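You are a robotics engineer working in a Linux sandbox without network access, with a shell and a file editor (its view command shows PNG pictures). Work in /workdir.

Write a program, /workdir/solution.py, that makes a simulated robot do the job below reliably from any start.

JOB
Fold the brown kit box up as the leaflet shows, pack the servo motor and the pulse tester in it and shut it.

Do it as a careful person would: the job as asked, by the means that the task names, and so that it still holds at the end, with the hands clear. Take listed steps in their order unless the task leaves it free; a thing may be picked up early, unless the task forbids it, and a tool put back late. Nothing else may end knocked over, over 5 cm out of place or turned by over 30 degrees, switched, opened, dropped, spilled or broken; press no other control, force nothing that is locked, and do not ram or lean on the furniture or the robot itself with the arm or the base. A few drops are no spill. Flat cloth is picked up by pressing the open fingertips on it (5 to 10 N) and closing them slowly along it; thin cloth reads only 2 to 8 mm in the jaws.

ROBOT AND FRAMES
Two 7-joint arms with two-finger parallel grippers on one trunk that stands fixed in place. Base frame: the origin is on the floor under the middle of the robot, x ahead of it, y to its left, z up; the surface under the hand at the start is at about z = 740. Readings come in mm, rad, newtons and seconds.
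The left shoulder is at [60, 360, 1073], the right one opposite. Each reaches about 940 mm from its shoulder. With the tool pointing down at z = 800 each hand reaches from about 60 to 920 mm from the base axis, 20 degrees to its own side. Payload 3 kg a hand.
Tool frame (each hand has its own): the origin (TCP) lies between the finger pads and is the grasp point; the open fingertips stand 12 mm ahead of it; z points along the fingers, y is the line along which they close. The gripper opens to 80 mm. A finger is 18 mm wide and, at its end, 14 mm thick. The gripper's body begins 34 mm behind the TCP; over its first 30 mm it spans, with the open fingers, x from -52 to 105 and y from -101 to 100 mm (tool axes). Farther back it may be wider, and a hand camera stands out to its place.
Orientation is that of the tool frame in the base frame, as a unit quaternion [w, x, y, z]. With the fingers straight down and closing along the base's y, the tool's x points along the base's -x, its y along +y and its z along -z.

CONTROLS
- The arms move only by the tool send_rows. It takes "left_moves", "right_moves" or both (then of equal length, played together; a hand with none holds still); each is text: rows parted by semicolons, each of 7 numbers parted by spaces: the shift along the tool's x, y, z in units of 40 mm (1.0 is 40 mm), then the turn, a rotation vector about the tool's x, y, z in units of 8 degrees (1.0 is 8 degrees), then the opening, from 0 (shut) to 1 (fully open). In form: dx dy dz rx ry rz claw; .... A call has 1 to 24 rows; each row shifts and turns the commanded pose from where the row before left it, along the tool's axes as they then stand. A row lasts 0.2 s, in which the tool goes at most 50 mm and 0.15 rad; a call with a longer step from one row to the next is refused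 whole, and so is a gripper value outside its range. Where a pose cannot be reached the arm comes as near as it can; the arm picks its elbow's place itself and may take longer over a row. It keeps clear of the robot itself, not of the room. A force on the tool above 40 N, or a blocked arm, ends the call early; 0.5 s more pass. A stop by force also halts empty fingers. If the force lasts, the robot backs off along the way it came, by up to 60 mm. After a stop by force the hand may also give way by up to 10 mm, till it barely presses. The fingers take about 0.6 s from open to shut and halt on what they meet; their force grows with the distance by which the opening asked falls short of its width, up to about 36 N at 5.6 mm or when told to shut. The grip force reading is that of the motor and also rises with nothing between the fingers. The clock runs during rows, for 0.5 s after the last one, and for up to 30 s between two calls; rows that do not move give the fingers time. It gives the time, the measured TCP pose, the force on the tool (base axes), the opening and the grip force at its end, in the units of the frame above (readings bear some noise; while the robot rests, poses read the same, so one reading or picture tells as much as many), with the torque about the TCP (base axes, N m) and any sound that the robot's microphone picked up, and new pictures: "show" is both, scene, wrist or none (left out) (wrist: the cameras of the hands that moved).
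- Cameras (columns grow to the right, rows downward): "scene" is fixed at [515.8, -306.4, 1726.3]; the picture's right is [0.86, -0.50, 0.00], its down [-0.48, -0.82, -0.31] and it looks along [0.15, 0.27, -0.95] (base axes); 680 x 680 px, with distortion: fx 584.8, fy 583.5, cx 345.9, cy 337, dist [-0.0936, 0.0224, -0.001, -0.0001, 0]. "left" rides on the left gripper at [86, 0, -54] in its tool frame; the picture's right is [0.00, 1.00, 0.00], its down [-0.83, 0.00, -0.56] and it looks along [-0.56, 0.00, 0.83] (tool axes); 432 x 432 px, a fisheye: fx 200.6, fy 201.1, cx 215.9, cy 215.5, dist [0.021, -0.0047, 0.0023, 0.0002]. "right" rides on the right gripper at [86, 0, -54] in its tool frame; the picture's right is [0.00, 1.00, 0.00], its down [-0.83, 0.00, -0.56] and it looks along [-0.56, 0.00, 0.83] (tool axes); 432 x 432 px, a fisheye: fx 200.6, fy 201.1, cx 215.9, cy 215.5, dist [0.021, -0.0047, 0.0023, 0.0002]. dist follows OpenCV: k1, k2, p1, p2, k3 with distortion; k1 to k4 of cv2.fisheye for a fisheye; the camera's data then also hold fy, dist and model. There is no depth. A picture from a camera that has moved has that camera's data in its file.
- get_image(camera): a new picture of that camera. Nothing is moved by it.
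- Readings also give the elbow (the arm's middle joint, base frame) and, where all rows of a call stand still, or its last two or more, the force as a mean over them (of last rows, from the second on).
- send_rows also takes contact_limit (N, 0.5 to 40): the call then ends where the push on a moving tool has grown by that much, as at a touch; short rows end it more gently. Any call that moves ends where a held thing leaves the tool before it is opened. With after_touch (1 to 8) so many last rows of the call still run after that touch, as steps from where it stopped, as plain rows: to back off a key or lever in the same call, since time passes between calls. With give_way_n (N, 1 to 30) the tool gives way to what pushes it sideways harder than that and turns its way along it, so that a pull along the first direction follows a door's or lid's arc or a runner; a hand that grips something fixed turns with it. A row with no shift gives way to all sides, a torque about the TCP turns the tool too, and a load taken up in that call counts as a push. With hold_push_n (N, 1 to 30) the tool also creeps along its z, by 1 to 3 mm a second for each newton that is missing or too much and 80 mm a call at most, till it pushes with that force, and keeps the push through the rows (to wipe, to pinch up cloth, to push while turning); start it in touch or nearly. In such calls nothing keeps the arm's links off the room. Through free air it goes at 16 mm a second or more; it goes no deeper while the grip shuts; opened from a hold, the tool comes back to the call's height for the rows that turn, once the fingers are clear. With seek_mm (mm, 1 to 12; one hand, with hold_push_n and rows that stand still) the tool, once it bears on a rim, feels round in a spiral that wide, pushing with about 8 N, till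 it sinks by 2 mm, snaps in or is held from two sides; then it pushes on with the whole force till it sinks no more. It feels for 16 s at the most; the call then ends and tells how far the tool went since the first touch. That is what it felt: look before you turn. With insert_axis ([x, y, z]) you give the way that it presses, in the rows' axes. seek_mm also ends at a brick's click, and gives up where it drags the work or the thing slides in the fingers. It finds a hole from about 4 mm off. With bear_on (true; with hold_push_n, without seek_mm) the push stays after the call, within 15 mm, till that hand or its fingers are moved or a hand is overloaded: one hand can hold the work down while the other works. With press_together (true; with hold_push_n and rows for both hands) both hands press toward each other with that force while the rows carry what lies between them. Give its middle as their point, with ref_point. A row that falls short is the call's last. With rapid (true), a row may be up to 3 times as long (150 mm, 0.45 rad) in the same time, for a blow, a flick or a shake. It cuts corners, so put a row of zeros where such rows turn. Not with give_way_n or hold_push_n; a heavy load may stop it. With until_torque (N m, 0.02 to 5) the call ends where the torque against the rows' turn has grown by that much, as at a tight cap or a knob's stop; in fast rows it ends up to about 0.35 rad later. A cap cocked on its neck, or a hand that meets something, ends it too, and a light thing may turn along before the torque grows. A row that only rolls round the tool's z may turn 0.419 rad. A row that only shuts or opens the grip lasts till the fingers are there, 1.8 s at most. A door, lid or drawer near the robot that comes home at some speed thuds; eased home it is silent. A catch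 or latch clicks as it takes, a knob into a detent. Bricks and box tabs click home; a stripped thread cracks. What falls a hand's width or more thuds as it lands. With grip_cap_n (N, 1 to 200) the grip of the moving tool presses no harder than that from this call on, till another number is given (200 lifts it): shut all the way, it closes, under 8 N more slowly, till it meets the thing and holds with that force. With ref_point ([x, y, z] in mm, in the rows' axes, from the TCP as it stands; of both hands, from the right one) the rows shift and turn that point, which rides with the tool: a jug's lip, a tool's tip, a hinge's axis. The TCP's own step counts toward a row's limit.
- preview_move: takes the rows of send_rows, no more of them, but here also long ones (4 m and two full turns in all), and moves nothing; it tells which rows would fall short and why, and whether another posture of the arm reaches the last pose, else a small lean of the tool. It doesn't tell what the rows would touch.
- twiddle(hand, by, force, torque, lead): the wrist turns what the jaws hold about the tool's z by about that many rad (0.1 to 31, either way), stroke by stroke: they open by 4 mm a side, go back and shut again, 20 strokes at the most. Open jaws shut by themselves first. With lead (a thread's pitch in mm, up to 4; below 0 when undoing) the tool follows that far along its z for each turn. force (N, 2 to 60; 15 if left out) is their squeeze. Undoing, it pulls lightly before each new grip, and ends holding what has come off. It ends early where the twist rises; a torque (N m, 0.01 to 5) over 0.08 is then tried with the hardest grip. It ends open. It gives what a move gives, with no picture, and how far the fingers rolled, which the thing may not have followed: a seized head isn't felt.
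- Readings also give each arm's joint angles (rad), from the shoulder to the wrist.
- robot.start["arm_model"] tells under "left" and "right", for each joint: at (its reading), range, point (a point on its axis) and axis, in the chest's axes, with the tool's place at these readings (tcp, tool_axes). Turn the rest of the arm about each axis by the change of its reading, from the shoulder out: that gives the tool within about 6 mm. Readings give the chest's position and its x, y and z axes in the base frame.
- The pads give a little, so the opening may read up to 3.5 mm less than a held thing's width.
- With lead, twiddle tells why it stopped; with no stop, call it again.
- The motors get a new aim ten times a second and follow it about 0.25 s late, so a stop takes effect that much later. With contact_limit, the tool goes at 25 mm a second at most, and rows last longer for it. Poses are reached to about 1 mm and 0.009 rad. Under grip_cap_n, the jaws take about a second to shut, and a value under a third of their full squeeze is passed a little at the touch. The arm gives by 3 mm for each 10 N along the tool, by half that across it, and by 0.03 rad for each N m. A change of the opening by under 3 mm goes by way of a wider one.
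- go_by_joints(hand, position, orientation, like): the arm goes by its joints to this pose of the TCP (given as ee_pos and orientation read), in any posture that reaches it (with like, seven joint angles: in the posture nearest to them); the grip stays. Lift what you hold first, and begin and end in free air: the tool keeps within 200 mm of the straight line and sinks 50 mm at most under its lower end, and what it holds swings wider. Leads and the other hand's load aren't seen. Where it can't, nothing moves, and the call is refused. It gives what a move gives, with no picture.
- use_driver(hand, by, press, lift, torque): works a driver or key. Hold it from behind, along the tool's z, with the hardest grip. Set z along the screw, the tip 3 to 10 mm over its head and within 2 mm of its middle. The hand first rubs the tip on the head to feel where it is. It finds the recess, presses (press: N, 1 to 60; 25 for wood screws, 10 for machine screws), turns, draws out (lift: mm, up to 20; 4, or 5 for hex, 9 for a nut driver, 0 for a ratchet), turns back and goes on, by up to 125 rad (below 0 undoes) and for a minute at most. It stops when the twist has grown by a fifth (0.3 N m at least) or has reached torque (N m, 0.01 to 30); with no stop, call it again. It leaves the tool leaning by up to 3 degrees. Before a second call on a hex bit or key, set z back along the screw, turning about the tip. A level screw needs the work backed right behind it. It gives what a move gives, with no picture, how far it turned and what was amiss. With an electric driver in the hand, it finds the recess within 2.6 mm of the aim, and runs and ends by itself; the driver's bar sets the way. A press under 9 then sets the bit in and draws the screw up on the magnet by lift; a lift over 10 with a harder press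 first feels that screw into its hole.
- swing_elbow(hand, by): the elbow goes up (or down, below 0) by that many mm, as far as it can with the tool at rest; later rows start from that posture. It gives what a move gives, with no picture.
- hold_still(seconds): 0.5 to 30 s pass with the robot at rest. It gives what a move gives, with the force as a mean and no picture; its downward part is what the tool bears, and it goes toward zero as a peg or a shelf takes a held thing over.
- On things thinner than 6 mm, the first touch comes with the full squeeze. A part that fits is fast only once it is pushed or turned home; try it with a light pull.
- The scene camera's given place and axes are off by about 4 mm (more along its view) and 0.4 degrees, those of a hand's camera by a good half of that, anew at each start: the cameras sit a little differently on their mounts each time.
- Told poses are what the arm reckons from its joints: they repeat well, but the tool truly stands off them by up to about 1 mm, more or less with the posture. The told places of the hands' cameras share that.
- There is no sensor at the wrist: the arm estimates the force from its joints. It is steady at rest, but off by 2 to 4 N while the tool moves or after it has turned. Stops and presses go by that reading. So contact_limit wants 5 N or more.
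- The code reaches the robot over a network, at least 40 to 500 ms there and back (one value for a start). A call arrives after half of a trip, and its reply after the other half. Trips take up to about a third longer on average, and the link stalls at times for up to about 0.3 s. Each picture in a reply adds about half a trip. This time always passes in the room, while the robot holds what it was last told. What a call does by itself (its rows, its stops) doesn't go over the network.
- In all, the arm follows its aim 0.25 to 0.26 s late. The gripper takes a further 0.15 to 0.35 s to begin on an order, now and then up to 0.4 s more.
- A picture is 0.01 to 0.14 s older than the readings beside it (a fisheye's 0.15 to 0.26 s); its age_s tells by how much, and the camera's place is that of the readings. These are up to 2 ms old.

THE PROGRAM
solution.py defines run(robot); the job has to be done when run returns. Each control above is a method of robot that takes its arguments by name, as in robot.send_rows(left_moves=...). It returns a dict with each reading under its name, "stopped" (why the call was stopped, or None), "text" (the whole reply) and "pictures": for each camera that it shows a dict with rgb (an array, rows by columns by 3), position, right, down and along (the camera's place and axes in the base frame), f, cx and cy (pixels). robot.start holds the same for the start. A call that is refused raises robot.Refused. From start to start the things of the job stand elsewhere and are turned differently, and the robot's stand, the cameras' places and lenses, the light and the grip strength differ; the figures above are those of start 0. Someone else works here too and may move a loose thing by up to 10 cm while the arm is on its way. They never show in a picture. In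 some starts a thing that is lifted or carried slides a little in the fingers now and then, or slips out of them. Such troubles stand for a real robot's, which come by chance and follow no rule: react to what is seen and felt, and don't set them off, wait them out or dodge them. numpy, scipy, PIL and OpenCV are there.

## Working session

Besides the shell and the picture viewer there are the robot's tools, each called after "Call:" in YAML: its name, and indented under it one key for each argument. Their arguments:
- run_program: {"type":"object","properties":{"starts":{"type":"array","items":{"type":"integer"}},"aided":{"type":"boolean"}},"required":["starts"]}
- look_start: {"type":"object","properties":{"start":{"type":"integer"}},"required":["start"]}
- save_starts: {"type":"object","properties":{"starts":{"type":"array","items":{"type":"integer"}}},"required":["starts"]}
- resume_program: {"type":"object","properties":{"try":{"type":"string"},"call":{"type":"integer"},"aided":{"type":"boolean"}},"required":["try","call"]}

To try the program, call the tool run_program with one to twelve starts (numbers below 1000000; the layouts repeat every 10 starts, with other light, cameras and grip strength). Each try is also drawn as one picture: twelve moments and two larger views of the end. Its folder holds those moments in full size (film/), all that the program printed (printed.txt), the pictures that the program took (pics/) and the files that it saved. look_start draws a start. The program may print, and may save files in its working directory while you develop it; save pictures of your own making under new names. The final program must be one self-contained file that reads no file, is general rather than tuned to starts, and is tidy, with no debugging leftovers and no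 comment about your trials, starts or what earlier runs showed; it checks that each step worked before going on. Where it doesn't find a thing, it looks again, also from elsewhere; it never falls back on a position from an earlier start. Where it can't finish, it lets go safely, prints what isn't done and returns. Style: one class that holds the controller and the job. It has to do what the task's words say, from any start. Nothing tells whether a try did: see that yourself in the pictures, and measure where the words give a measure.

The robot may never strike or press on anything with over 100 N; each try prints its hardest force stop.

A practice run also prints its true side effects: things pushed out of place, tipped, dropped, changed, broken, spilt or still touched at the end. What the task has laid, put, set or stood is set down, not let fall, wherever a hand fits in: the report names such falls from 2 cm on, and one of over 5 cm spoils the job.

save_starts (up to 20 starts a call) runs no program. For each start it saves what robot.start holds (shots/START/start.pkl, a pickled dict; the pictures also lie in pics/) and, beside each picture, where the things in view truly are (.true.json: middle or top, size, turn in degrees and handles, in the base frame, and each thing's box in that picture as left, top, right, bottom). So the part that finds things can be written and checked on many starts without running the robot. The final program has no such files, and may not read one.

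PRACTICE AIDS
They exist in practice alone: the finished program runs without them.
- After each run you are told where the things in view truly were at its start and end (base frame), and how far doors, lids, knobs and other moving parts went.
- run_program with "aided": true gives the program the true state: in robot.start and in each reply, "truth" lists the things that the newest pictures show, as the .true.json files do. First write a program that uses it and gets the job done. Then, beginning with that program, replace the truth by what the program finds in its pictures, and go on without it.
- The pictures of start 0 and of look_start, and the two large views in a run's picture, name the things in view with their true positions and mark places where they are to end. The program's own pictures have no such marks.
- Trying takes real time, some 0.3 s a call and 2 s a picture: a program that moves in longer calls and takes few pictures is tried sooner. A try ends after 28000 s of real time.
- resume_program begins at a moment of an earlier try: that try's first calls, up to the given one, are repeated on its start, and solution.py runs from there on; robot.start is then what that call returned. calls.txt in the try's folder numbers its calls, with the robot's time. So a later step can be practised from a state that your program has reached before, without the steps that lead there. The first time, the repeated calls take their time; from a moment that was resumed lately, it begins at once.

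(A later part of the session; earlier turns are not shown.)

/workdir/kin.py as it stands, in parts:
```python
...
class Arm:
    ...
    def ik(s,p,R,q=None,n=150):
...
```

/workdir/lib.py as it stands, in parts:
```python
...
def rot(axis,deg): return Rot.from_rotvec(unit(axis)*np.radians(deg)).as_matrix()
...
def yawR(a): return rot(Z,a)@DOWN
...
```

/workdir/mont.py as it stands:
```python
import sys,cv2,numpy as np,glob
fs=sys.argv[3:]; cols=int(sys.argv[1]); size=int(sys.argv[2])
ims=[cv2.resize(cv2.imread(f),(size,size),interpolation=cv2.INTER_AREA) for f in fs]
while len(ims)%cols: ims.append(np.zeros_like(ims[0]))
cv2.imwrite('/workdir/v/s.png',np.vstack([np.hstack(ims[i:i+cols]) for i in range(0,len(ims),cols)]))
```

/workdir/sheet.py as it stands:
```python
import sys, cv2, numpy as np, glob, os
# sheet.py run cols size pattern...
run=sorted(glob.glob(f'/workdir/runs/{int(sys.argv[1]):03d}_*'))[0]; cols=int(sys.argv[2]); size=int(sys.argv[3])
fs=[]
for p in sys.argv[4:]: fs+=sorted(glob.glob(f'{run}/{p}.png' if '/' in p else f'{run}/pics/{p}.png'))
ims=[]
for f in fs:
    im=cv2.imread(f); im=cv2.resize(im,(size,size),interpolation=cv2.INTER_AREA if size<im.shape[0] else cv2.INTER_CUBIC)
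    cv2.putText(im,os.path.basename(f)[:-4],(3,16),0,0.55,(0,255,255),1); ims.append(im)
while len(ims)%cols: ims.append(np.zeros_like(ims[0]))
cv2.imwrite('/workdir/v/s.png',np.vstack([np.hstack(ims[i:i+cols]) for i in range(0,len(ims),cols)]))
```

Call:
resume_program:
  try: "031_start0"
  call: 96
  aided: true

```text
start 0: the program ran to its end; ended at 271 s after 11 calls; force stops 0; side effects: none; picture: runs/032_start0/film.png
truly, at the start (base frame, mm): brown kit box middle [680.0, -113.0, 741.0], turned 177.0 degrees; servo motor middle [675.0, 140.0, 750.0], turned 103.0 degrees; brown kit box inside top [680.0, -115.0, 743.0], turned 177.0 degrees; pulse tester middle [881.0, 118.0, 750.0], turned -160.0 degrees; brown kit box right back ear middle [569.0, -218.0, 741.0], turned to 0.0 degrees (shut 90.0, open 0.0); brown kit box right lid wing middle [574.0, -328.0, 741.0], turned to 0.0 degrees (shut 90.0, open 0.0); brown kit box lid middle [670.0, -329.0, 741.0], turned to 0.0 degrees (shut 90.0, open 0.0); brown kit box back wall middle [675.0, -224.0, 741.0], turned to -0.0 degrees (shut 90.0, open 0.0); brown kit box right side middle [574.0, -108.0, 741.0], turned to 0.0 degrees (shut 90.0, open 0.0); brown kit box lid flap middle [666.0, -430.0, 741.0], turned to 0.0 degrees (shut 90.0, open 0.0); brown kit box left lid wing middle [765.0, -336.0, 741.0], turned to 0.0 degrees (shut 90.0, open 0.0); brown kit box left back ear middle [780.0, -228.0, 741.0], turned to 0.0 degrees (shut 90.0, open 0.0); clogged carbon filter middle [660.0, 310.0, 754.0], turned -99.0 degrees; brown kit box right front ear middle [579.0, 4.0, 741.0], turned to -0.0 degrees (shut 90.0, open 0.0); brown kit box left side middle [785.0, -118.0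, 741.0], turned to 0.0 degrees (shut 90.0, open 0.0); brown kit box front wall middle [685.0, -2.0, 741.0], turned to -0.0 degrees (shut 90.0, open 0.0)
truly, at the end (base frame, mm): brown kit box middle [573.0, -24.0, 741.0], turned -179.0 degrees; servo motor middle [675.0, 140.0, 750.0], turned 103.0 degrees; brown kit box inside top [573.0, -25.0, 743.0], turned -179.0 degrees; pulse tester middle [881.0, 118.0, 750.0], turned -160.0 degrees; brown kit box wall top middle [572.0, 60.0, 790.0], turned to 83.8 degrees (shut 90.0, open 0.0); brown kit box front wall middle [572.0, 63.0, 766.0], turned to 89.4 degrees (shut 90.0, open 0.0); brown kit box inner wall middle [572.0, 56.0, 767.0], turned to 95.3 degrees (shut 90.0, open 0.0); brown kit box lid flap middle [578.0, -340.0, 761.0], turned to 0.0 degrees (shut 90.0, open 0.0); brown kit box lid middle [576.0, -240.0, 751.0], turned to 4.6 degrees (shut 90.0, open 0.0); brown kit box right side middle [492.0, -25.0, 766.0], turned to 90.6 degrees (shut 90.0, open 0.0); brown kit box left side middle [655.0, -23.0, 766.0], turned to 89.9 degrees (shut 90.0, open 0.0); brown kit box right lid wing middle [481.0, -244.0, 751.0], turned to -0.0 degrees (shut 90.0, open 0.0); brown kit box left lid wing middle [672.0, -241.0, 751.0], turned to 0.0 degrees (shut 90.0, open 0.0); brown kit box right back ear middle [520.0, -108.0, 765.0], turned to 90.0 degrees (shut 90.0, open 0.0); brown kit box left back ear middle [629.0, -107.0, 766.0], turned to 88.3 degrees (shut 90.0, open 0.0); brown kit box back wall middle [575.0, -135.0, 742.0], turned to 1.2 degrees (shut 90.0, open 0.0)
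truly, parts that move: brown kit box right back ear turns from 90 (shut) to 0 (open) degrees: 0 at the start, 0 to 164.4 on the way, 90 at the end; brown kit box right lid wing turns from 90 (shut) to 0 (open) degrees: 0 at the start, 0 to 0 on the way, -0 at the end; brown kit box lid turns from 90 (shut) to 0 (open) degrees: 0 at the start, 0 to 44.5 on the way, 4.6 at the end; brown kit box back wall turns from 90 (shut) to 0 (open) degrees: -0 at the start, -0.3 to 90.5 on the way, 1.2 at the end; brown kit box right side turns from 90 (shut) to 0 (open) degrees: 0 at the start, 0 to 90.6 on the way, 90.6 at the end; brown kit box lid flap turns from 90 (shut) to 0 (open) degrees: 0 at the start, 0 to 2.3 on the way, 0 at the end; brown kit box left lid wing turns from 90 (shut) to 0 (open) degrees: 0 at the start, 0 to 0.1 on the way, 0 at the end; brown kit box left back ear turns from 90 (shut) to 0 (open) degrees: 0 at the start, 0 to 163 on the way, 88.3 at the end
```

```bash
cd /workdir; cut -c1-200 runs/032*/log.txt; python3 sheet.py 32 4 400 '*scene'
```

```text
[2 t=240.7] under | r p[ 477.  -369.1  735.3] e1.8 0.7d F[ 2.4 -9.2 -1.5] o79 q-1.5 1.1 1.0 2.4 -1.2 0.6 -1.1
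     [573.0, -24.0, 741.0] -179.0 0 fw=90.2 iw=95.8 Fbe=88.2 Fs=89.9 Nbe=90.0 Nfe=89.8 Ns=90.6 wt=83.3
[3 t=242.4] E 20 | r p[ 476.8 -351.5  815.8] e1.0 0.4d F[ 3.2 -5.4 -2.2] o80 q-1.7 1.2 1.2 2.5 -1.0 0.7 -1.2
     [573.0, -24.0, 742.0] -179.0 0 bw=10.5 l=11.3 lf=1.4
[4 t=245.3] E 60 | r p[ 476.2 -255.1  934.3] e0.8 0.4d F[ 2.8 -3.5 -3.1] o80 q-1.7 1.2 1.5 2.6 -0.8 0.7 -1.1
     [573.0, -24.0, 743.0] -179.0 1 bw=32.1 l=28.4
[5 t=249.9] E 135 | r p[473.    5.  926.5] e0.8 0.3d F[ 4.1 -5.4 -2.1] o80 q-0.7 0.8 1.3 2.3 -0.8 0.5 -0.4
     [573.0, -24.0, 742.0] -179.0 0 bw=90.5 Fbe=90.1 l=44.5
[7 t=257.2] left it | r p[ 476.6 -355.5  979.2] e1.3 0.2d F[ 2.5 -3.5 -0.6] o80 q-1.8 0.8 1.9 2.5 -0.9 1.1 -0.9
     [573.0, -24.0, 741.0] -179.0 0 bw=37.8 Fbe=88.3 l=17.7
[8 t=259.8] before | r p[ 576.3 -223.2  943.9] e1.2 0.2d F[ 1.7 -1.2  0.8] o40 q-1.1 0.6 1.4 2.2 -0.8 1.0 -0.8
     [573.0, -24.0, 741.0] -179.0 0 
[9 t=265.5] flat | r p[ 577.1 -328.1  755.6] e1.4 0.0d F[ 0.4 -2.2 -0.2] o40 q-0.9 0.9 0.9 2.2 -1.2 0.7 -0.7
     [573.0, -24.0, 741.0] -179.0 0 l=0.0 lf=0.0
[10 t=268.3] let go | r p[ 576.6 -281.   891.2] e0.7 0.2d F[ 2.4 -2.3 -1.3] o40 q-1.1 0.7 1.3 2.3 -0.9 0.9 -0.8
     [573.0, -24.0, 741.0] -179.0 0 l=4.4
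     [573.0, -24.0, 741.0] -179.0 0 bw=1.2
```

View /workdir/v/s.png

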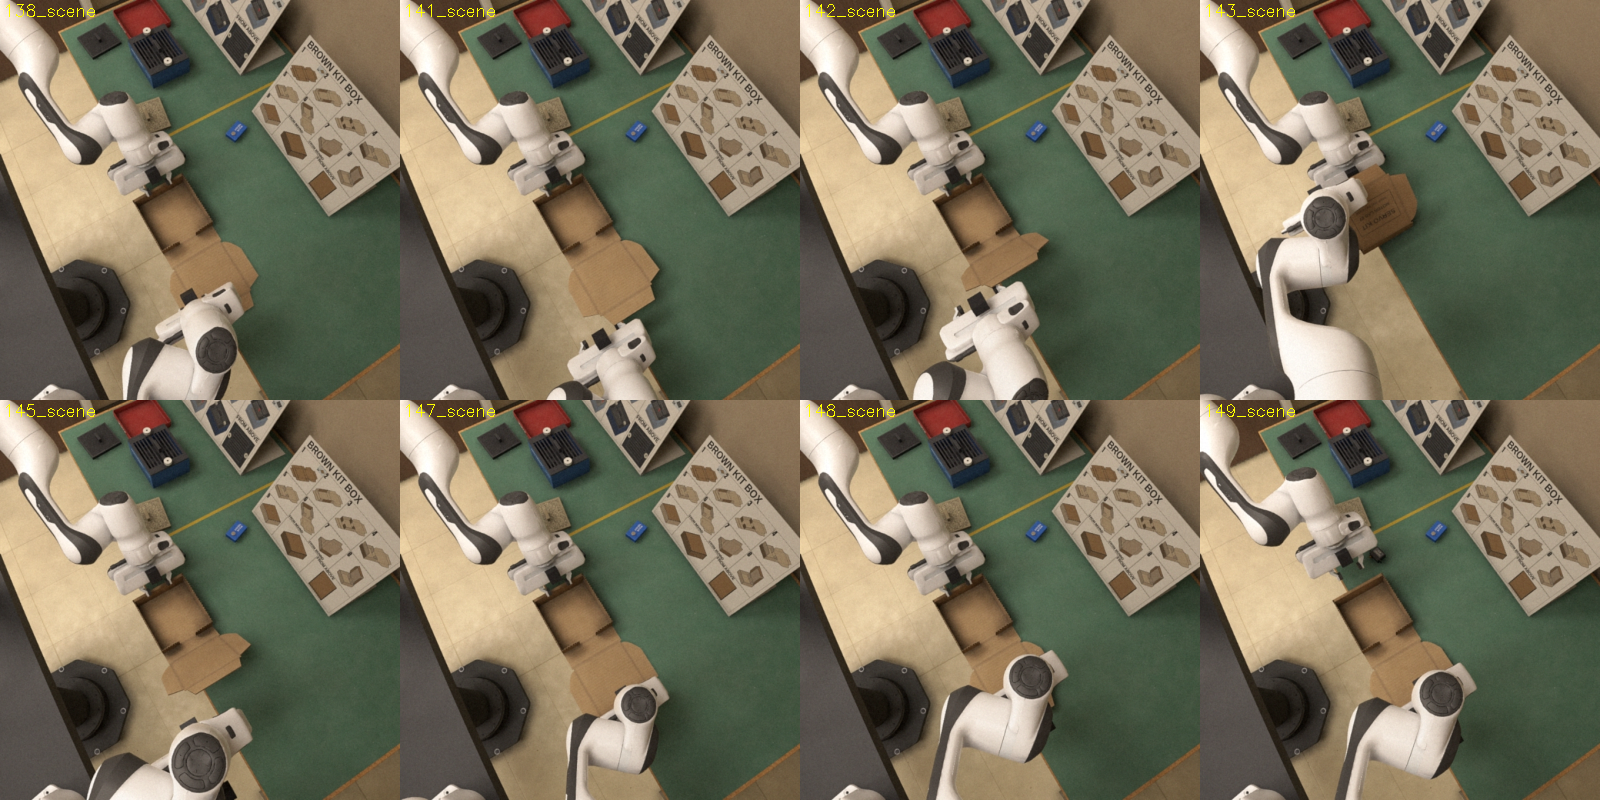

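```bash
cd /workdir; for r in 012 019 020 021 022 023; do echo == $r; cut -c1-135 runs/$r*/log.txt | sed 's/ q[-0-9. ]*$//' | grep -v '^ *\[[0-9.]*, [-0-9.]*, [0-9.]*\] [-0-9.]* [0-9]* *$'; done; python3 mont.py 3 560 runs/032*/pics/149_left.png runs/032*/pics/149_right.png $(ls runs/018*/pics/*left.png | tail -1) $(ls runs/018*/pics/*right.png | head -1) $(ls runs/030*/pics/*left.png | head -1) $(ls runs/030*/pics/*left.png | sed -n 2p)
```

```text
== 012
[2 t=6.6] caged | l p[689.7  83.  752.9] e[0.6 2.3 0.4] 0.4d F[1.6 8.6 0.5] o0.0 | r p[ 664.  -458.7  752.6] e[ 0.2 -1.6  0.1] 0.3d F[ 
     [680.0, -113.0, 742.0] 177.0 0 {}
[3 t=9.3] moved | l p[580.9  83.3 752.6] e[0.9 2.4 0.1] 0.2d F[2.8 5.9 1. ] o0.0 | r p[ 580.8 -459.   752.3] e[ 0.8 -1.5 -0.2] 0.3d F[ 
     [581.0, -113.0, 742.0] -180.0 0 {}
[4 t=11.1] let go | l p[579.8  92.7 862.2] e[-0.2  0.3  0. ] 0.2d F[ 2.1  3.6 -1.2] o0.0 | r p[ 580.5 -468.6  861.8] e[ 0.5  0.4 -0.4] 
     [581.0, -113.0, 742.0] -180.0 0 {}
[6 t=17.6] tilted | l p[550.  -55.4 757.2] e[ 1.  -1.7  5.9] 0.4d F[2.2 2.8 8.7] o79.8 | r p[ 679.8 -171.2  768.4] e[ 0.4 -0.2  1.3] 0.
     [580.0, -113.0, 748.0] -180.0 9 {}
[7 t=20.1] touch | l p[549.9 -55.5 757.2] e[ 0.9 -1.8  5.9] 0.2d F[2.5 2.6 8.9] o79.7 | r p[ 664.9 -170.9  771.7] e[-0.2  0.1 -0. ] 0.2
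     [580.0, -113.0, 748.0] -180.0 9 {}
[8 t=22.1] flat | l p[551.8 -55.6 756.4] e[ 2.2 -3.4 12.2] 1.7d F[ 0.7  2.6 20.6] o79.7 | r p[ 660.2 -170.8  777.8] e[-0.5  0.2 -1.2] 0
     [580.0, -113.0, 745.0] 180.0 2 {'back wall': -1.6, 'front wall': 1.6, 'left side': 29.7, 'lid': -0.6}
[9 t=25.5] swept 90 | l p[551.7 -55.7 755.5] e[ 2.1 -3.5 11.3] 1.4d F[ 0.8  2.3 20.1] o79.7 | r p[ 628.6 -171.9  802. ] e[ 0.9 -0.9  0.
     [579.0, -113.0, 743.0] 179.0 1 {'front wall': 1.3, 'left side': 85.3}
[10 t=27.3] swept 120 | l p[551.6 -55.7 755.2] e[ 2.  -3.5 11. ] 0.8d F[ 2.2  2.  18.3] o79.7 | r p[ 611.8 -171.3  798.1] e[ 2.  -0.3  
     [579.0, -113.0, 742.0] 179.0 0 {'front wall': 1.3, 'left side': 113.7}
[11 t=30.9] swept 145 | l p[551.5 -55.6 755.2] e[ 1.9 -3.4 11. ] 0.5d F[ 1.6  1.7 17.8] o79.7 | r p[ 603.8 -170.7  793.7] e[2.2 0.3 4. 
     [578.0, -113.0, 741.0] 179.0 0 {'front wall': 0.8, 'left back ear': -3.4, 'left front ear': -3.4, 'left side': 136.2}
[12 t=34.1] swept 70 | l p[551.4 -55.5 755.2] e[ 1.8 -3.3 11. ] 0.5d F[ 0.7  2.1 18.6] o79.7 | r p[ 643.  -170.8  803.7] e[-0.2  0.2  0
     [578.0, -113.0, 742.0] 179.0 0 {'front wall': 0.8, 'left back ear': -1.1, 'left front ear': -1.1, 'left side': 75.9}
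[13 t=35.4] off | l p[551.4 -55.5 755.2] e[ 1.8 -3.3 11. ] 0.5d F[ 2.4  1.5 16.8] o79.7 | r p[ 651.3 -172.1  864.1] e[ 0.1 -1.1  0.6] 0
     [578.0, -113.0, 742.0] 179.0 0 {'front wall': 0.8, 'left back ear': -1.1, 'left front ear': -1.1, 'left side': 75.9}
== 019
[2 t=130.1] ready | l p[474.9  88.6 729.9] e2.5 0.5d F[2.9 3.9 1.8] o80
     [580.0, -113.0, 741.0] -180.0 0 Fbe=80.1 Ffe=80.2 Fs=78.2 Nbe=80.1 Nfe=81.8 Ns=85.6
[3 t=132.0] swept 20 | l p[473.9  76.6 770.2] e2.5 0.7d F[ 0.2 12.8  2.7] o79
     [580.0, -113.0, 741.0] -180.0 0 fw=5.8 iw=13.3 Fbe=80.1 Ffe=80.2 Fs=78.2 Nbe=80.1 Nfe=81.8 Ns=85.5 wt=13.8
[4 t=133.6] swept 45 | l p[474.5  51.4 807.7] e1.1 0.4d F[4.  8.1 1.8] o80
     [580.0, -113.0, 741.0] -180.0 0 fw=29.5 iw=13.4 Fbe=80.1 Ffe=80.2 Fs=78.2 Nbe=80.1 Nfe=81.8 Ns=85.5 wt=19.1
[5 t=135.2] swept 70 | l p[473.8  14.6 830.1] e1.8 0.2d F[ 3.2  5.6 -0.3] o80
     [580.0, -113.0, 741.0] -180.0 0 fw=64.1 iw=6.5 Fbe=80.1 Ffe=82.1 Fs=77.3 Nbe=80.1 Nfe=85.9 Ns=85.5 wt=12.7
[6 t=136.9] swept 100 | l p[474.2 -29.6 834.6] e1.4 0.3d F[4.2 6.7 1.9] o80
     [580.0, -113.0, 741.0] -180.0 0 fw=90.7 iw=9.0 Fbe=80.1 Ffe=93.0 Fs=76.2 Nbe=80.1 Nfe=91.6 Ns=85.4 wt=16.3
[7 t=139.1] swept 130 | l p[474.3 -44.3 824.1] e2.3 0.3d F[1.5 6.  3.3] o80
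     [580.0, -113.0, 741.0] -180.0 0 fw=90.9 iw=13.7 Fbe=80.1 Ffe=97.8 Fs=77.8 Nbe=80.1 Nfe=95.3 Ns=85.4 wt=37.3
[8 t=141.1] swept 170 | l p[474.4 -53.  808.1] e5.8 1.0d F[ 0.2  7.6 11.9] o79
     [580.0, -113.0, 741.0] -180.0 0 fw=91.0 iw=17.4 Fbe=80.1 Ffe=97.8 Fs=85.0 Nbe=80.1 Nfe=98.3 Ns=85.4 wt=68.3
[9 t=144.0] swept 100 | l p[474.  -29.7 834.7] e1.6 0.2d F[2.7 3.7 0.8] o80
     [580.0, -113.0, 741.0] -180.0 0 fw=77.7 iw=6.7 Fbe=80.1 Ffe=97.8 Fs=78.7 Nbe=80.1 Nfe=87.9 Ns=85.5 wt=42.7
[10 t=146.1] swept 50 | l p[473.9  43.8 813.3] e1.7 0.2d F[3.4 4.  0.2] o80
     [580.0, -113.0, 741.0] -180.0 0 fw=50.6 iw=5.0 Fbe=80.1 Ffe=80.2 Fs=78.3 Nbe=80.1 Nfe=83.6 Ns=85.5 wt=34.4
== 020
[1 t=151.2] ready | l p[619.   62.2 820.5] e1.7 0.2d F[ 1.2 -0.6  0.3] o44
     [580.0, -113.0, 741.0] -180.0 0 fw=50.3 iw=5.0 Fbe=80.1 Ffe=80.2 Fs=78.3 Nbe=80.1 Nfe=83.3 Ns=85.2 wt=34.4
[2 t=153.1] 100 | l p[619.5   2.4 826.6] e1.4 0.1d F[0.9 2.5 0.1] o44
     [580.0, -113.0, 741.0] -180.0 0 fw=75.7 iw=5.4 Fbe=80.1 Ffe=85.4 Fs=76.4 Nbe=80.1 Nfe=87.6 Ns=85.1 wt=40.2
[3 t=156.0] swept 160 | l p[619.4 -36.5 808.1] e2.1 0.3d F[1.3 2.8 3.1] o36
     [580.0, -113.0, 741.0] -180.0 0 fw=90.9 iw=10.9 Fbe=80.1 Ffe=105.0 Fs=80.5 Nbe=80.1 Nfe=96.0 Ns=85.1 wt=59.3
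[4 t=158.5] swept 200 | l p[619.8 -39.9 788.5] e4.2 0.4d F[ 2.1 -0.1  6.5] o41
     [580.0, -113.0, 741.0] -180.0 0 fw=90.5 iw=45.5 Fbe=80.1 Ffe=92.2 Fs=87.1 Nbe=80.1 Nfe=96.4 Ns=85.9 wt=61.7
[5 t=160.7] swept 230 | l p[619.3 -37.1 777.2] e2.8 0.4d F[ 0.  -1.   4.9] o32
     [580.0, -113.0, 741.0] -180.0 0 fw=90.5 iw=64.0 Fbe=80.1 Ffe=93.1 Fs=87.6 Nbe=80.1 Nfe=93.1 Ns=87.6 wt=72.7
   TEXT stopped in row 3 (left hand): the held thing left the tool; the commanded pose is now the measured one
STOP stopped in row 3 (left hand): the held thing left the tool; the commanded pose is now the measured one
[6 t=162.3] stop | l p[619.7 -32.  774.3] e0.0 0.0d F[2.4 1.4 0.4] o21
     [580.0, -111.0, 742.0] -180.0 0 fw=88.3 iw=87.3 Fbe=80.0 Ffe=89.4 Fs=87.8 Nbe=80.1 Nfe=89.4 Ns=87.8 wt=71.5
== 021
   TEXT stopped in row 3 (left hand): the held thing left the tool; the commanded pose is now the measured one
STOP stopped in row 3 (left hand): the held thing left the tool; the commanded pose is now the measured one
[1 t=165.6] swept 270 | l p[620.4 -30.2 771.2] e0.0 0.0d F[2.4 0.2 0.3] o9
     [581.0, -114.0, 741.0] -180.0 0 fw=90.0 iw=111.2 Fbe=79.8 Ffe=89.6 Fs=88.3 Nbe=79.8 Nfe=89.6 Ns=88.3 wt=68.8
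[2 t=167.3] squeezed | l p[620.2 -30.2 771.3] e0.5 0.3d F[ 1.1 -0.3 -0.1] o9
     [580.0, -114.0, 742.0] -180.0 0 fw=89.8 iw=106.6 Fbe=79.7 Ffe=89.6 Fs=88.5 Nbe=79.8 Nfe=89.6 Ns=88.5 wt=73.6
36.2 dict_keys(['stopped', 'text', 'time_s', 'left_ee_pos', 'left_orientation', 'left_wrist_force', 'left_mean force', 'left_torque', '
[3 t=170.2] off | l p[620.  -29.9 842.1] e0.4 0.3d F[ 0.2 -0.8 -2.2] o32
     [581.0, -107.0, 741.0] -179.0 0 fw=52.0 iw=59.9 Fbe=79.6 Ffe=80.3 Fs=78.3 Nbe=79.7 Nfe=81.8 Ns=80.1 wt=41.0
     [581.0, -107.0, 741.0] -179.0 0 fw=52.0 iw=59.9 Fbe=79.6 Ffe=80.2 Fs=78.3 Nbe=79.7 Nfe=81.8 Ns=80.0 wt=41.0
== 022
[1 t=168.0] 9 | l p[620.6 -30.  761. ] e0.6 0.2d F[ 0.3  1.4 -0.5] o11
     [582.0, -113.0, 742.0] 180.0 0 fw=89.9 iw=109.9 Fbe=79.7 Ffe=89.9 Fs=88.0 Nbe=79.7 Nfe=89.9 Ns=88.0 wt=67.6
[2 t=169.1] 6 | l p[620.8 -29.9 759.4] e1.4 0.2d F[0.1 1.5 2.9] o11
     [581.0, -113.0, 741.0] 180.0 0 fw=89.9 iw=110.3 Fbe=79.7 Ffe=89.9 Fs=88.2 Nbe=79.7 Nfe=89.9 Ns=88.2 wt=67.4
[3 t=170.2] 4 | l p[620.8 -30.  759.3] e3.2 0.3d F[-2.2  2.6  5.9] o11
     [581.0, -113.0, 741.0] 180.0 0 fw=89.9 iw=110.3 Fbe=79.7 Ffe=89.9 Fs=88.2 Nbe=79.7 Nfe=89.9 Ns=88.2 wt=67.4
[4 t=171.4] 2 | l p[620.9 -30.  759.2] e5.1 0.4d F[-0.8  1.7  8.9] o11
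     [582.0, -113.0, 741.0] 180.0 0 fw=89.9 iw=109.8 Fbe=79.7 Ffe=89.8 Fs=88.2 Nbe=79.7 Nfe=89.8 Ns=88.2 wt=67.9
[5 t=172.5] 0 | l p[621. -30. 759.] e6.9 0.5d F[-2.8  3.3 13. ] o11
     [582.0, -113.0, 741.0] 180.0 0 fw=89.8 iw=108.0 Fbe=79.7 Ffe=89.7 Fs=88.3 Nbe=79.7 Nfe=89.7 Ns=88.3 wt=69.7
[6 t=174.3] squeezed | l p[621.2 -29.8 759.1] e7.0 0.5d F[-3.   3.9 14.3] o9
     [582.0, -113.0, 742.0] 180.0 0 fw=90.1 iw=110.1 Fbe=79.6 Ffe=89.7 Fs=88.3 Nbe=79.6 Nfe=89.7 Ns=88.3 wt=70.0
[7 t=177.4] open | l p[620.1 -29.6 764.1] e0.4 0.3d F[-0.3 -0.3 -0.3] o30
     [582.0, -104.0, 741.0] -179.0 0 fw=88.1 iw=94.9 Fbe=79.5 Ffe=89.4 Fs=87.3 Nbe=79.6 Nfe=89.4 Ns=87.3 wt=59.2
[8 t=178.8] off | l p[619.9 -29.6 841.6] e0.7 0.3d F[-0.2  0.5 -1.8] o30
     [583.0, -102.0, 741.0] -180.0 0 fw=52.0 iw=64.3 Fbe=79.5 Ffe=80.6 Fs=78.5 Nbe=79.5 Nfe=82.1 Ns=80.3 wt=39.6
== 023
[1 t=175.6] -3 | l p[621.  -29.9 759.1] e10.0 0.5d F[-3.8  6.7 20.3] o9
     [582.0, -113.0, 742.0] 180.0 0 fw=90.2 iw=110.1 Fbe=79.6 Ffe=89.8 Fs=88.3 Nbe=79.6 Nfe=89.8 Ns=88.3 wt=70.0
[2 t=176.8] -6 | l p[621.1 -30.1 759.1] e12.9 0.5d F[-6.   9.4 26.3] o9
     [582.0, -114.0, 742.0] 180.0 0 fw=90.3 iw=110.1 Fbe=79.6 Ffe=89.8 Fs=88.3 Nbe=79.6 Nfe=89.8 Ns=88.3 wt=70.0
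[3 t=177.9] -9 | l p[621.2 -30.2 759.1] e15.9 0.5d F[-8.6 11.2 32.5] o9
     [582.0, -114.0, 742.0] 180.0 0 fw=90.4 iw=110.0 Fbe=79.6 Ffe=89.8 Fs=88.3 Nbe=79.6 Nfe=89.8 Ns=88.3 wt=70.1
[4 t=179.3] cap15 | l p[621.7 -30.4 758.2] e15.1 0.5d F[-7.9 10.8 31.1] o9
     [582.0, -114.0, 742.0] 180.0 0 fw=90.2 iw=103.8 Fbe=79.6 Ffe=89.7 Fs=88.7 Nbe=79.6 Nfe=89.7 Ns=88.7 wt=76.5
   TEXT heard: click, click
[5 t=180.6] cap8 | l p[621.9 -30.6 757.7] e14.6 0.6d F[-4.5  8.  28.9] o10
     [582.0, -114.0, 742.0] 180.0 0 fw=89.8 iw=99.0 Fbe=79.6 Ffe=89.6 Fs=88.8 Nbe=79.6 Nfe=89.6 Ns=88.8 wt=81.2
[6 t=182.4] cap4 | l p[622.1 -31.  757.6] e14.6 0.7d F[-5.   6.4 28.1] o10
     [582.0, -114.0, 742.0] 180.0 0 fw=90.0 iw=96.7 Fbe=79.6 Ffe=89.8 Fs=88.9 Nbe=79.6 Nfe=89.8 Ns=88.9 wt=83.0
[8 t=186.2] open | l p[622.3 -31.5 757.9] e15.0 0.8d F[1.1 0.7 1.1] o30
     [582.0, -115.0, 741.0] 180.0 0 fw=89.4 iw=96.2 Fbe=79.6 Ffe=89.6 Fs=88.9 Nbe=79.6 Nfe=89.6 Ns=88.9 wt=82.9
[9 t=188.2] open | l p[619.9 -30.1 764.1] e0.2 0.3d F[ 1.  -0.1 -1.4] o30
     [582.0, -115.0, 741.0] 180.0 0 fw=89.4 iw=96.1 Fbe=79.6 Ffe=89.6 Fs=88.9 Nbe=79.6 Nfe=89.6 Ns=88.9 wt=83.0
[10 t=189.6] off | l p[620.  -30.2 842.1] e0.2 0.3d F[ 1.7 -0.4 -0.1] o30
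     [582.0, -115.0, 741.0] 180.0 0 fw=89.4 iw=96.1 Fbe=79.6 Ffe=89.6 Fs=88.9 Nbe=79.6 Nfe=89.6 Ns=88.9 wt=83.0
```

View /workdir/v/s.png

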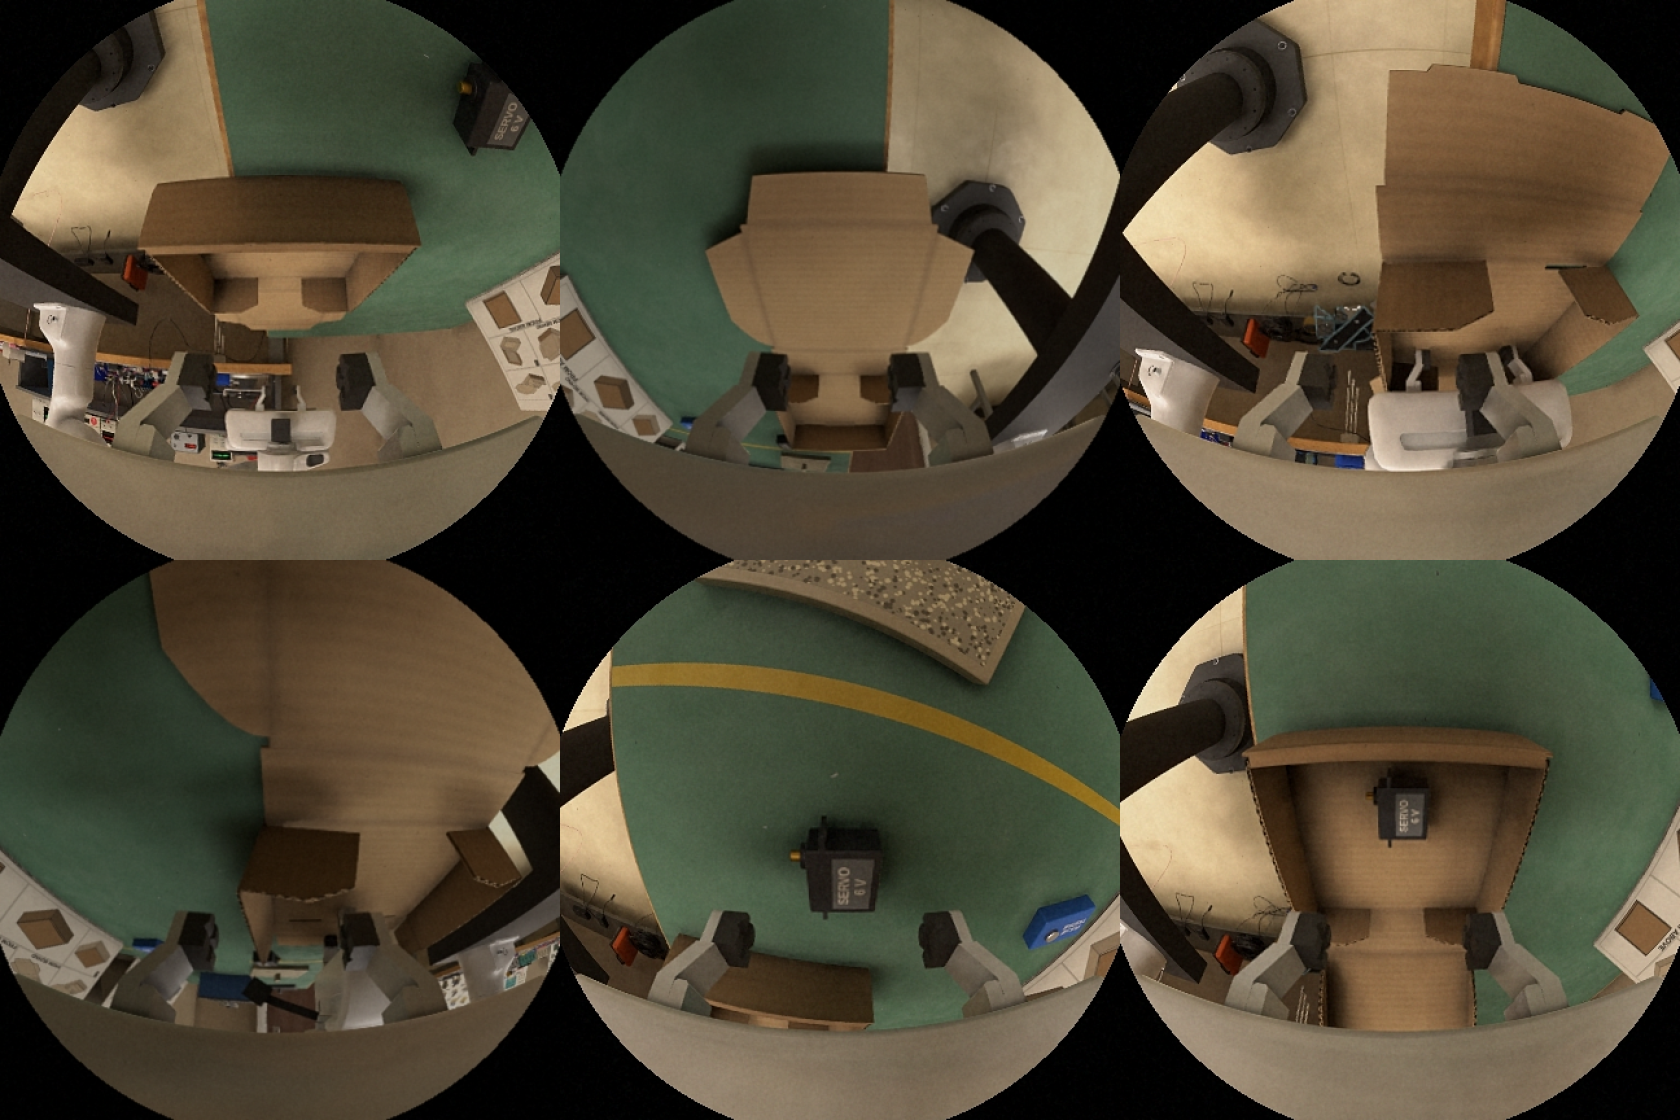

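```bash
cd /workdir; cat > t3.py <<'E'
from kin import *
l=Arm('left')
q0=np.array([-0.1,1.3,0.7,1.1,-0.8,1.0,0.3])
for flip in (0,-180):
  for lean in (0,15,27,33,40,45):
    for dz in (0,):
        psi=-20; a=np.array([np.cos(np.radians(psi)),np.sin(np.radians(psi)),0]); q=q0.copy(); q[6]+= -np.radians(-flip)*0.9 if flip else 0
        best=None
        for d in range(760,960,4):
            R=rot(np.cross(a,Z),lean)@yawR(psi+flip); tip=np.array([60,360,740+10+dz])+a*d
            q,e,er=l.ik(tip-R@[0,0,12.2],R,q,300)
            if e<0.5 and er<0.3: best=(d,q.round(2))
        print(flip,lean,best)
print(l.lim)
E
python3 t3.py; ls runs/032*/pics | head -8; cat runs/032*/pics/149_left.json | head -c 700; python3 - <<'E'
import pickle,numpy as np
for s in range(20):
    st=pickle.load(open(f'/workdir/shots/{s}/start.pkl','rb'))
    print(s,st['chest position'],[ (round(c['f']),round(c['cx']),round(c['cy'])) for n,c in st['pictures'].items() if n!='scene'],st['left_ee_pos'],st['right_ee_pos'])
E
```

```text
0 0 (800, array([ 0.3,  1.5,  0.2,  0.5, -0.2,  1.2,  0. ]))
0 15 (848, array([ 0.2,  1.5,  0.5,  0.5, -0.6,  0.9,  0.1]))
0 27 (876, array([ 0.1,  1.6,  0.7,  0.5, -0.9,  0.7,  0.2]))
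0 33 (888, array([ 0.3,  1.6,  0. ,  0.5, -0. ,  0.5,  0. ]))
0 40 (896, array([ 0.3,  1.6,  0. ,  0.5, -0. ,  0.4,  0. ]))
0 45 (896, array([ 0.1,  1.7,  0.7,  0.5, -1. ,  0.3,  0.3]))
-180 0 (800, array([ 0.3,  1.5,  0.2,  0.5, -0.2,  1.2, -3.1]))
-180 15 (848, array([ 0.2,  1.5,  0.5,  0.5, -0.6,  0.9, -3. ]))
-180 27 (876, array([ 0.1,  1.6,  0.8,  0.5, -0.9,  0.7, -3. ]))
-180 33 (888, array([ 0.3,  1.6,  0. ,  0.5, -0.1,  0.5, -3.1]))
-180 40 (896, array([ 0.3,  1.6,  0. ,  0.5, -0. ,  0.4, -3.1]))
-180 45 (896, array([ 0.1,  1.7,  0.7,  0.5, -1.1,  0.3, -2.8]))
[[-2.9  2.9]
 [-1.7  1.7]
 [-2.9  2.9]
 [ 0.1  3. ]
 [-2.9  2.9]
 [-0.6  3.1]
 [-3.6  2.1]]
138_scene.json
138_scene.png
141_scene.json
141_scene.png
142_scene.json
142_scene.png
143_scene.json
143_scene.png
{"position": [570.4, 189.4, 860.7], "right": [1.0, 0.0045, 0.0032], "down": [-0.0013, -0.3531, 0.9356], "along": [0.0053, -0.9356, -0.3531], "f": 200.6, "cx": 215.9, "cy": 215.5, "fy": 201.1, "dist": [0.021, -0.0047, 0.0023, 0.0002], "model": "fisheye", "age_s": 0.228}0 [0.2, -0.1, 1073.1] [(201, 216, 216), (201, 216, 216)] [541.3, 212.7, 1078.5] [541.6, -271.3, 994.8]
1 [-0.1, -0.2, 1073.1] [(201, 216, 216), (201, 216, 216)] [588.9, 268.3, 1058.3] [558.1, -192.0, 994.4]
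2 [0.0, -0.1, 1072.9] [(201, 216, 216), (201, 216, 216)] [497.6, 155.9, 1072.7] [580.9, -339.2, 1003.8]
3 [0.1, 0.1, 1072.9] [(201, 216, 216), (201, 216, 216)] [431.2, 288.9, 1003.4] [519.8, -200.6, 1003.2]
4 [-0.0, -0.1, 1073.0] [(201, 216, 216), (201, 216, 216)] [513.1, 157.1, 1012.5] [561.2, -360.2, 1067.4]
5 [-0.0, -0.0, 1073.0] [(201, 216, 216), (201, 216, 216)] [667.0, 201.8, 1050.5] [527.6, -242.1, 995.1]
6 [-0.0, -0.0, 1073.0] [(201, 216, 216), (201, 216, 216)] [673.6, 183.9, 978.7] [556.6, -229.7, 1049.3]
7 [0.2, 0.1, 1073.0] [(201, 216, 216), (201, 216, 216)] [537.9, 330.8, 1004.2] [550.6, -174.9, 1074.4]
8 [0.0, -0.2, 1072.9] [(201, 216, 216), (201, 216, 216)] [579.8, 366.5, 1031.8] [654.4, -242.2, 1046.7]
9 [0.1, 0.0, 1073.2] [(201, 216, 216), (201, 216, 216)] [686.3, 112.8, 1054.4] [512.0, -379.3, 1010.8]
10 [-0.2, 0.0, 1073.0] [(201, 216, 216), (201, 216, 216)] [465.0, 243.9, 1049.2] [627.4, -215.3, 1053.7]
11 [-0.2, 0.1, 1073.0] [(201, 216, 216), (201, 216, 216)] [485.6, 219.1, 1041.9] [503.5, -169.7, 1034.4]
12 [0.1, 0.2, 1072.9] [(201, 216, 216), (201, 216, 216)] [554.7, 152.7, 1026.4] [478.2, -331.3, 1060.2]
13 [0.1, -0.0, 1073.2] [(201, 216, 216), (201, 216, 216)] [453.2, 292.9, 1023.3] [527.3, -149.4, 1047.9]
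14 [-0.1, -0.1, 1073.1] [(201, 216, 216), (201, 216, 216)] [553.1, 98.7, 1058.7] [467.8, -322.4, 1007.5]
15 [0.1, 0.0, 1072.8] [(201, 216, 216), (201, 216, 216)] [542.0, 232.8, 1040.6] [571.6, -317.6, 1055.2]
16 [0.0, -0.1, 1072.9] [(201, 216, 216), (201, 216, 216)] [516.3, 162.9, 1032.3] [535.9, -299.7, 987.2]
17 [-0.1, 0.0, 1073.1] [(201, 216, 216), (201, 216, 216)] [324.9, 685.4, 972.3] [567.2, -203.3, 1070.9]
18 [-0.2, -0.1, 1072.9] [(201, 216, 216), (201, 216, 216)] [475.1, 303.4, 1069.7] [575.4, -108.2, 1030.8]
19 [0.1, -0.2, 1073.0] [(201, 216, 216), (201, 216, 216)] [659.6, 115.9, 1012.1] [589.6, -370.4, 1011.1]
```

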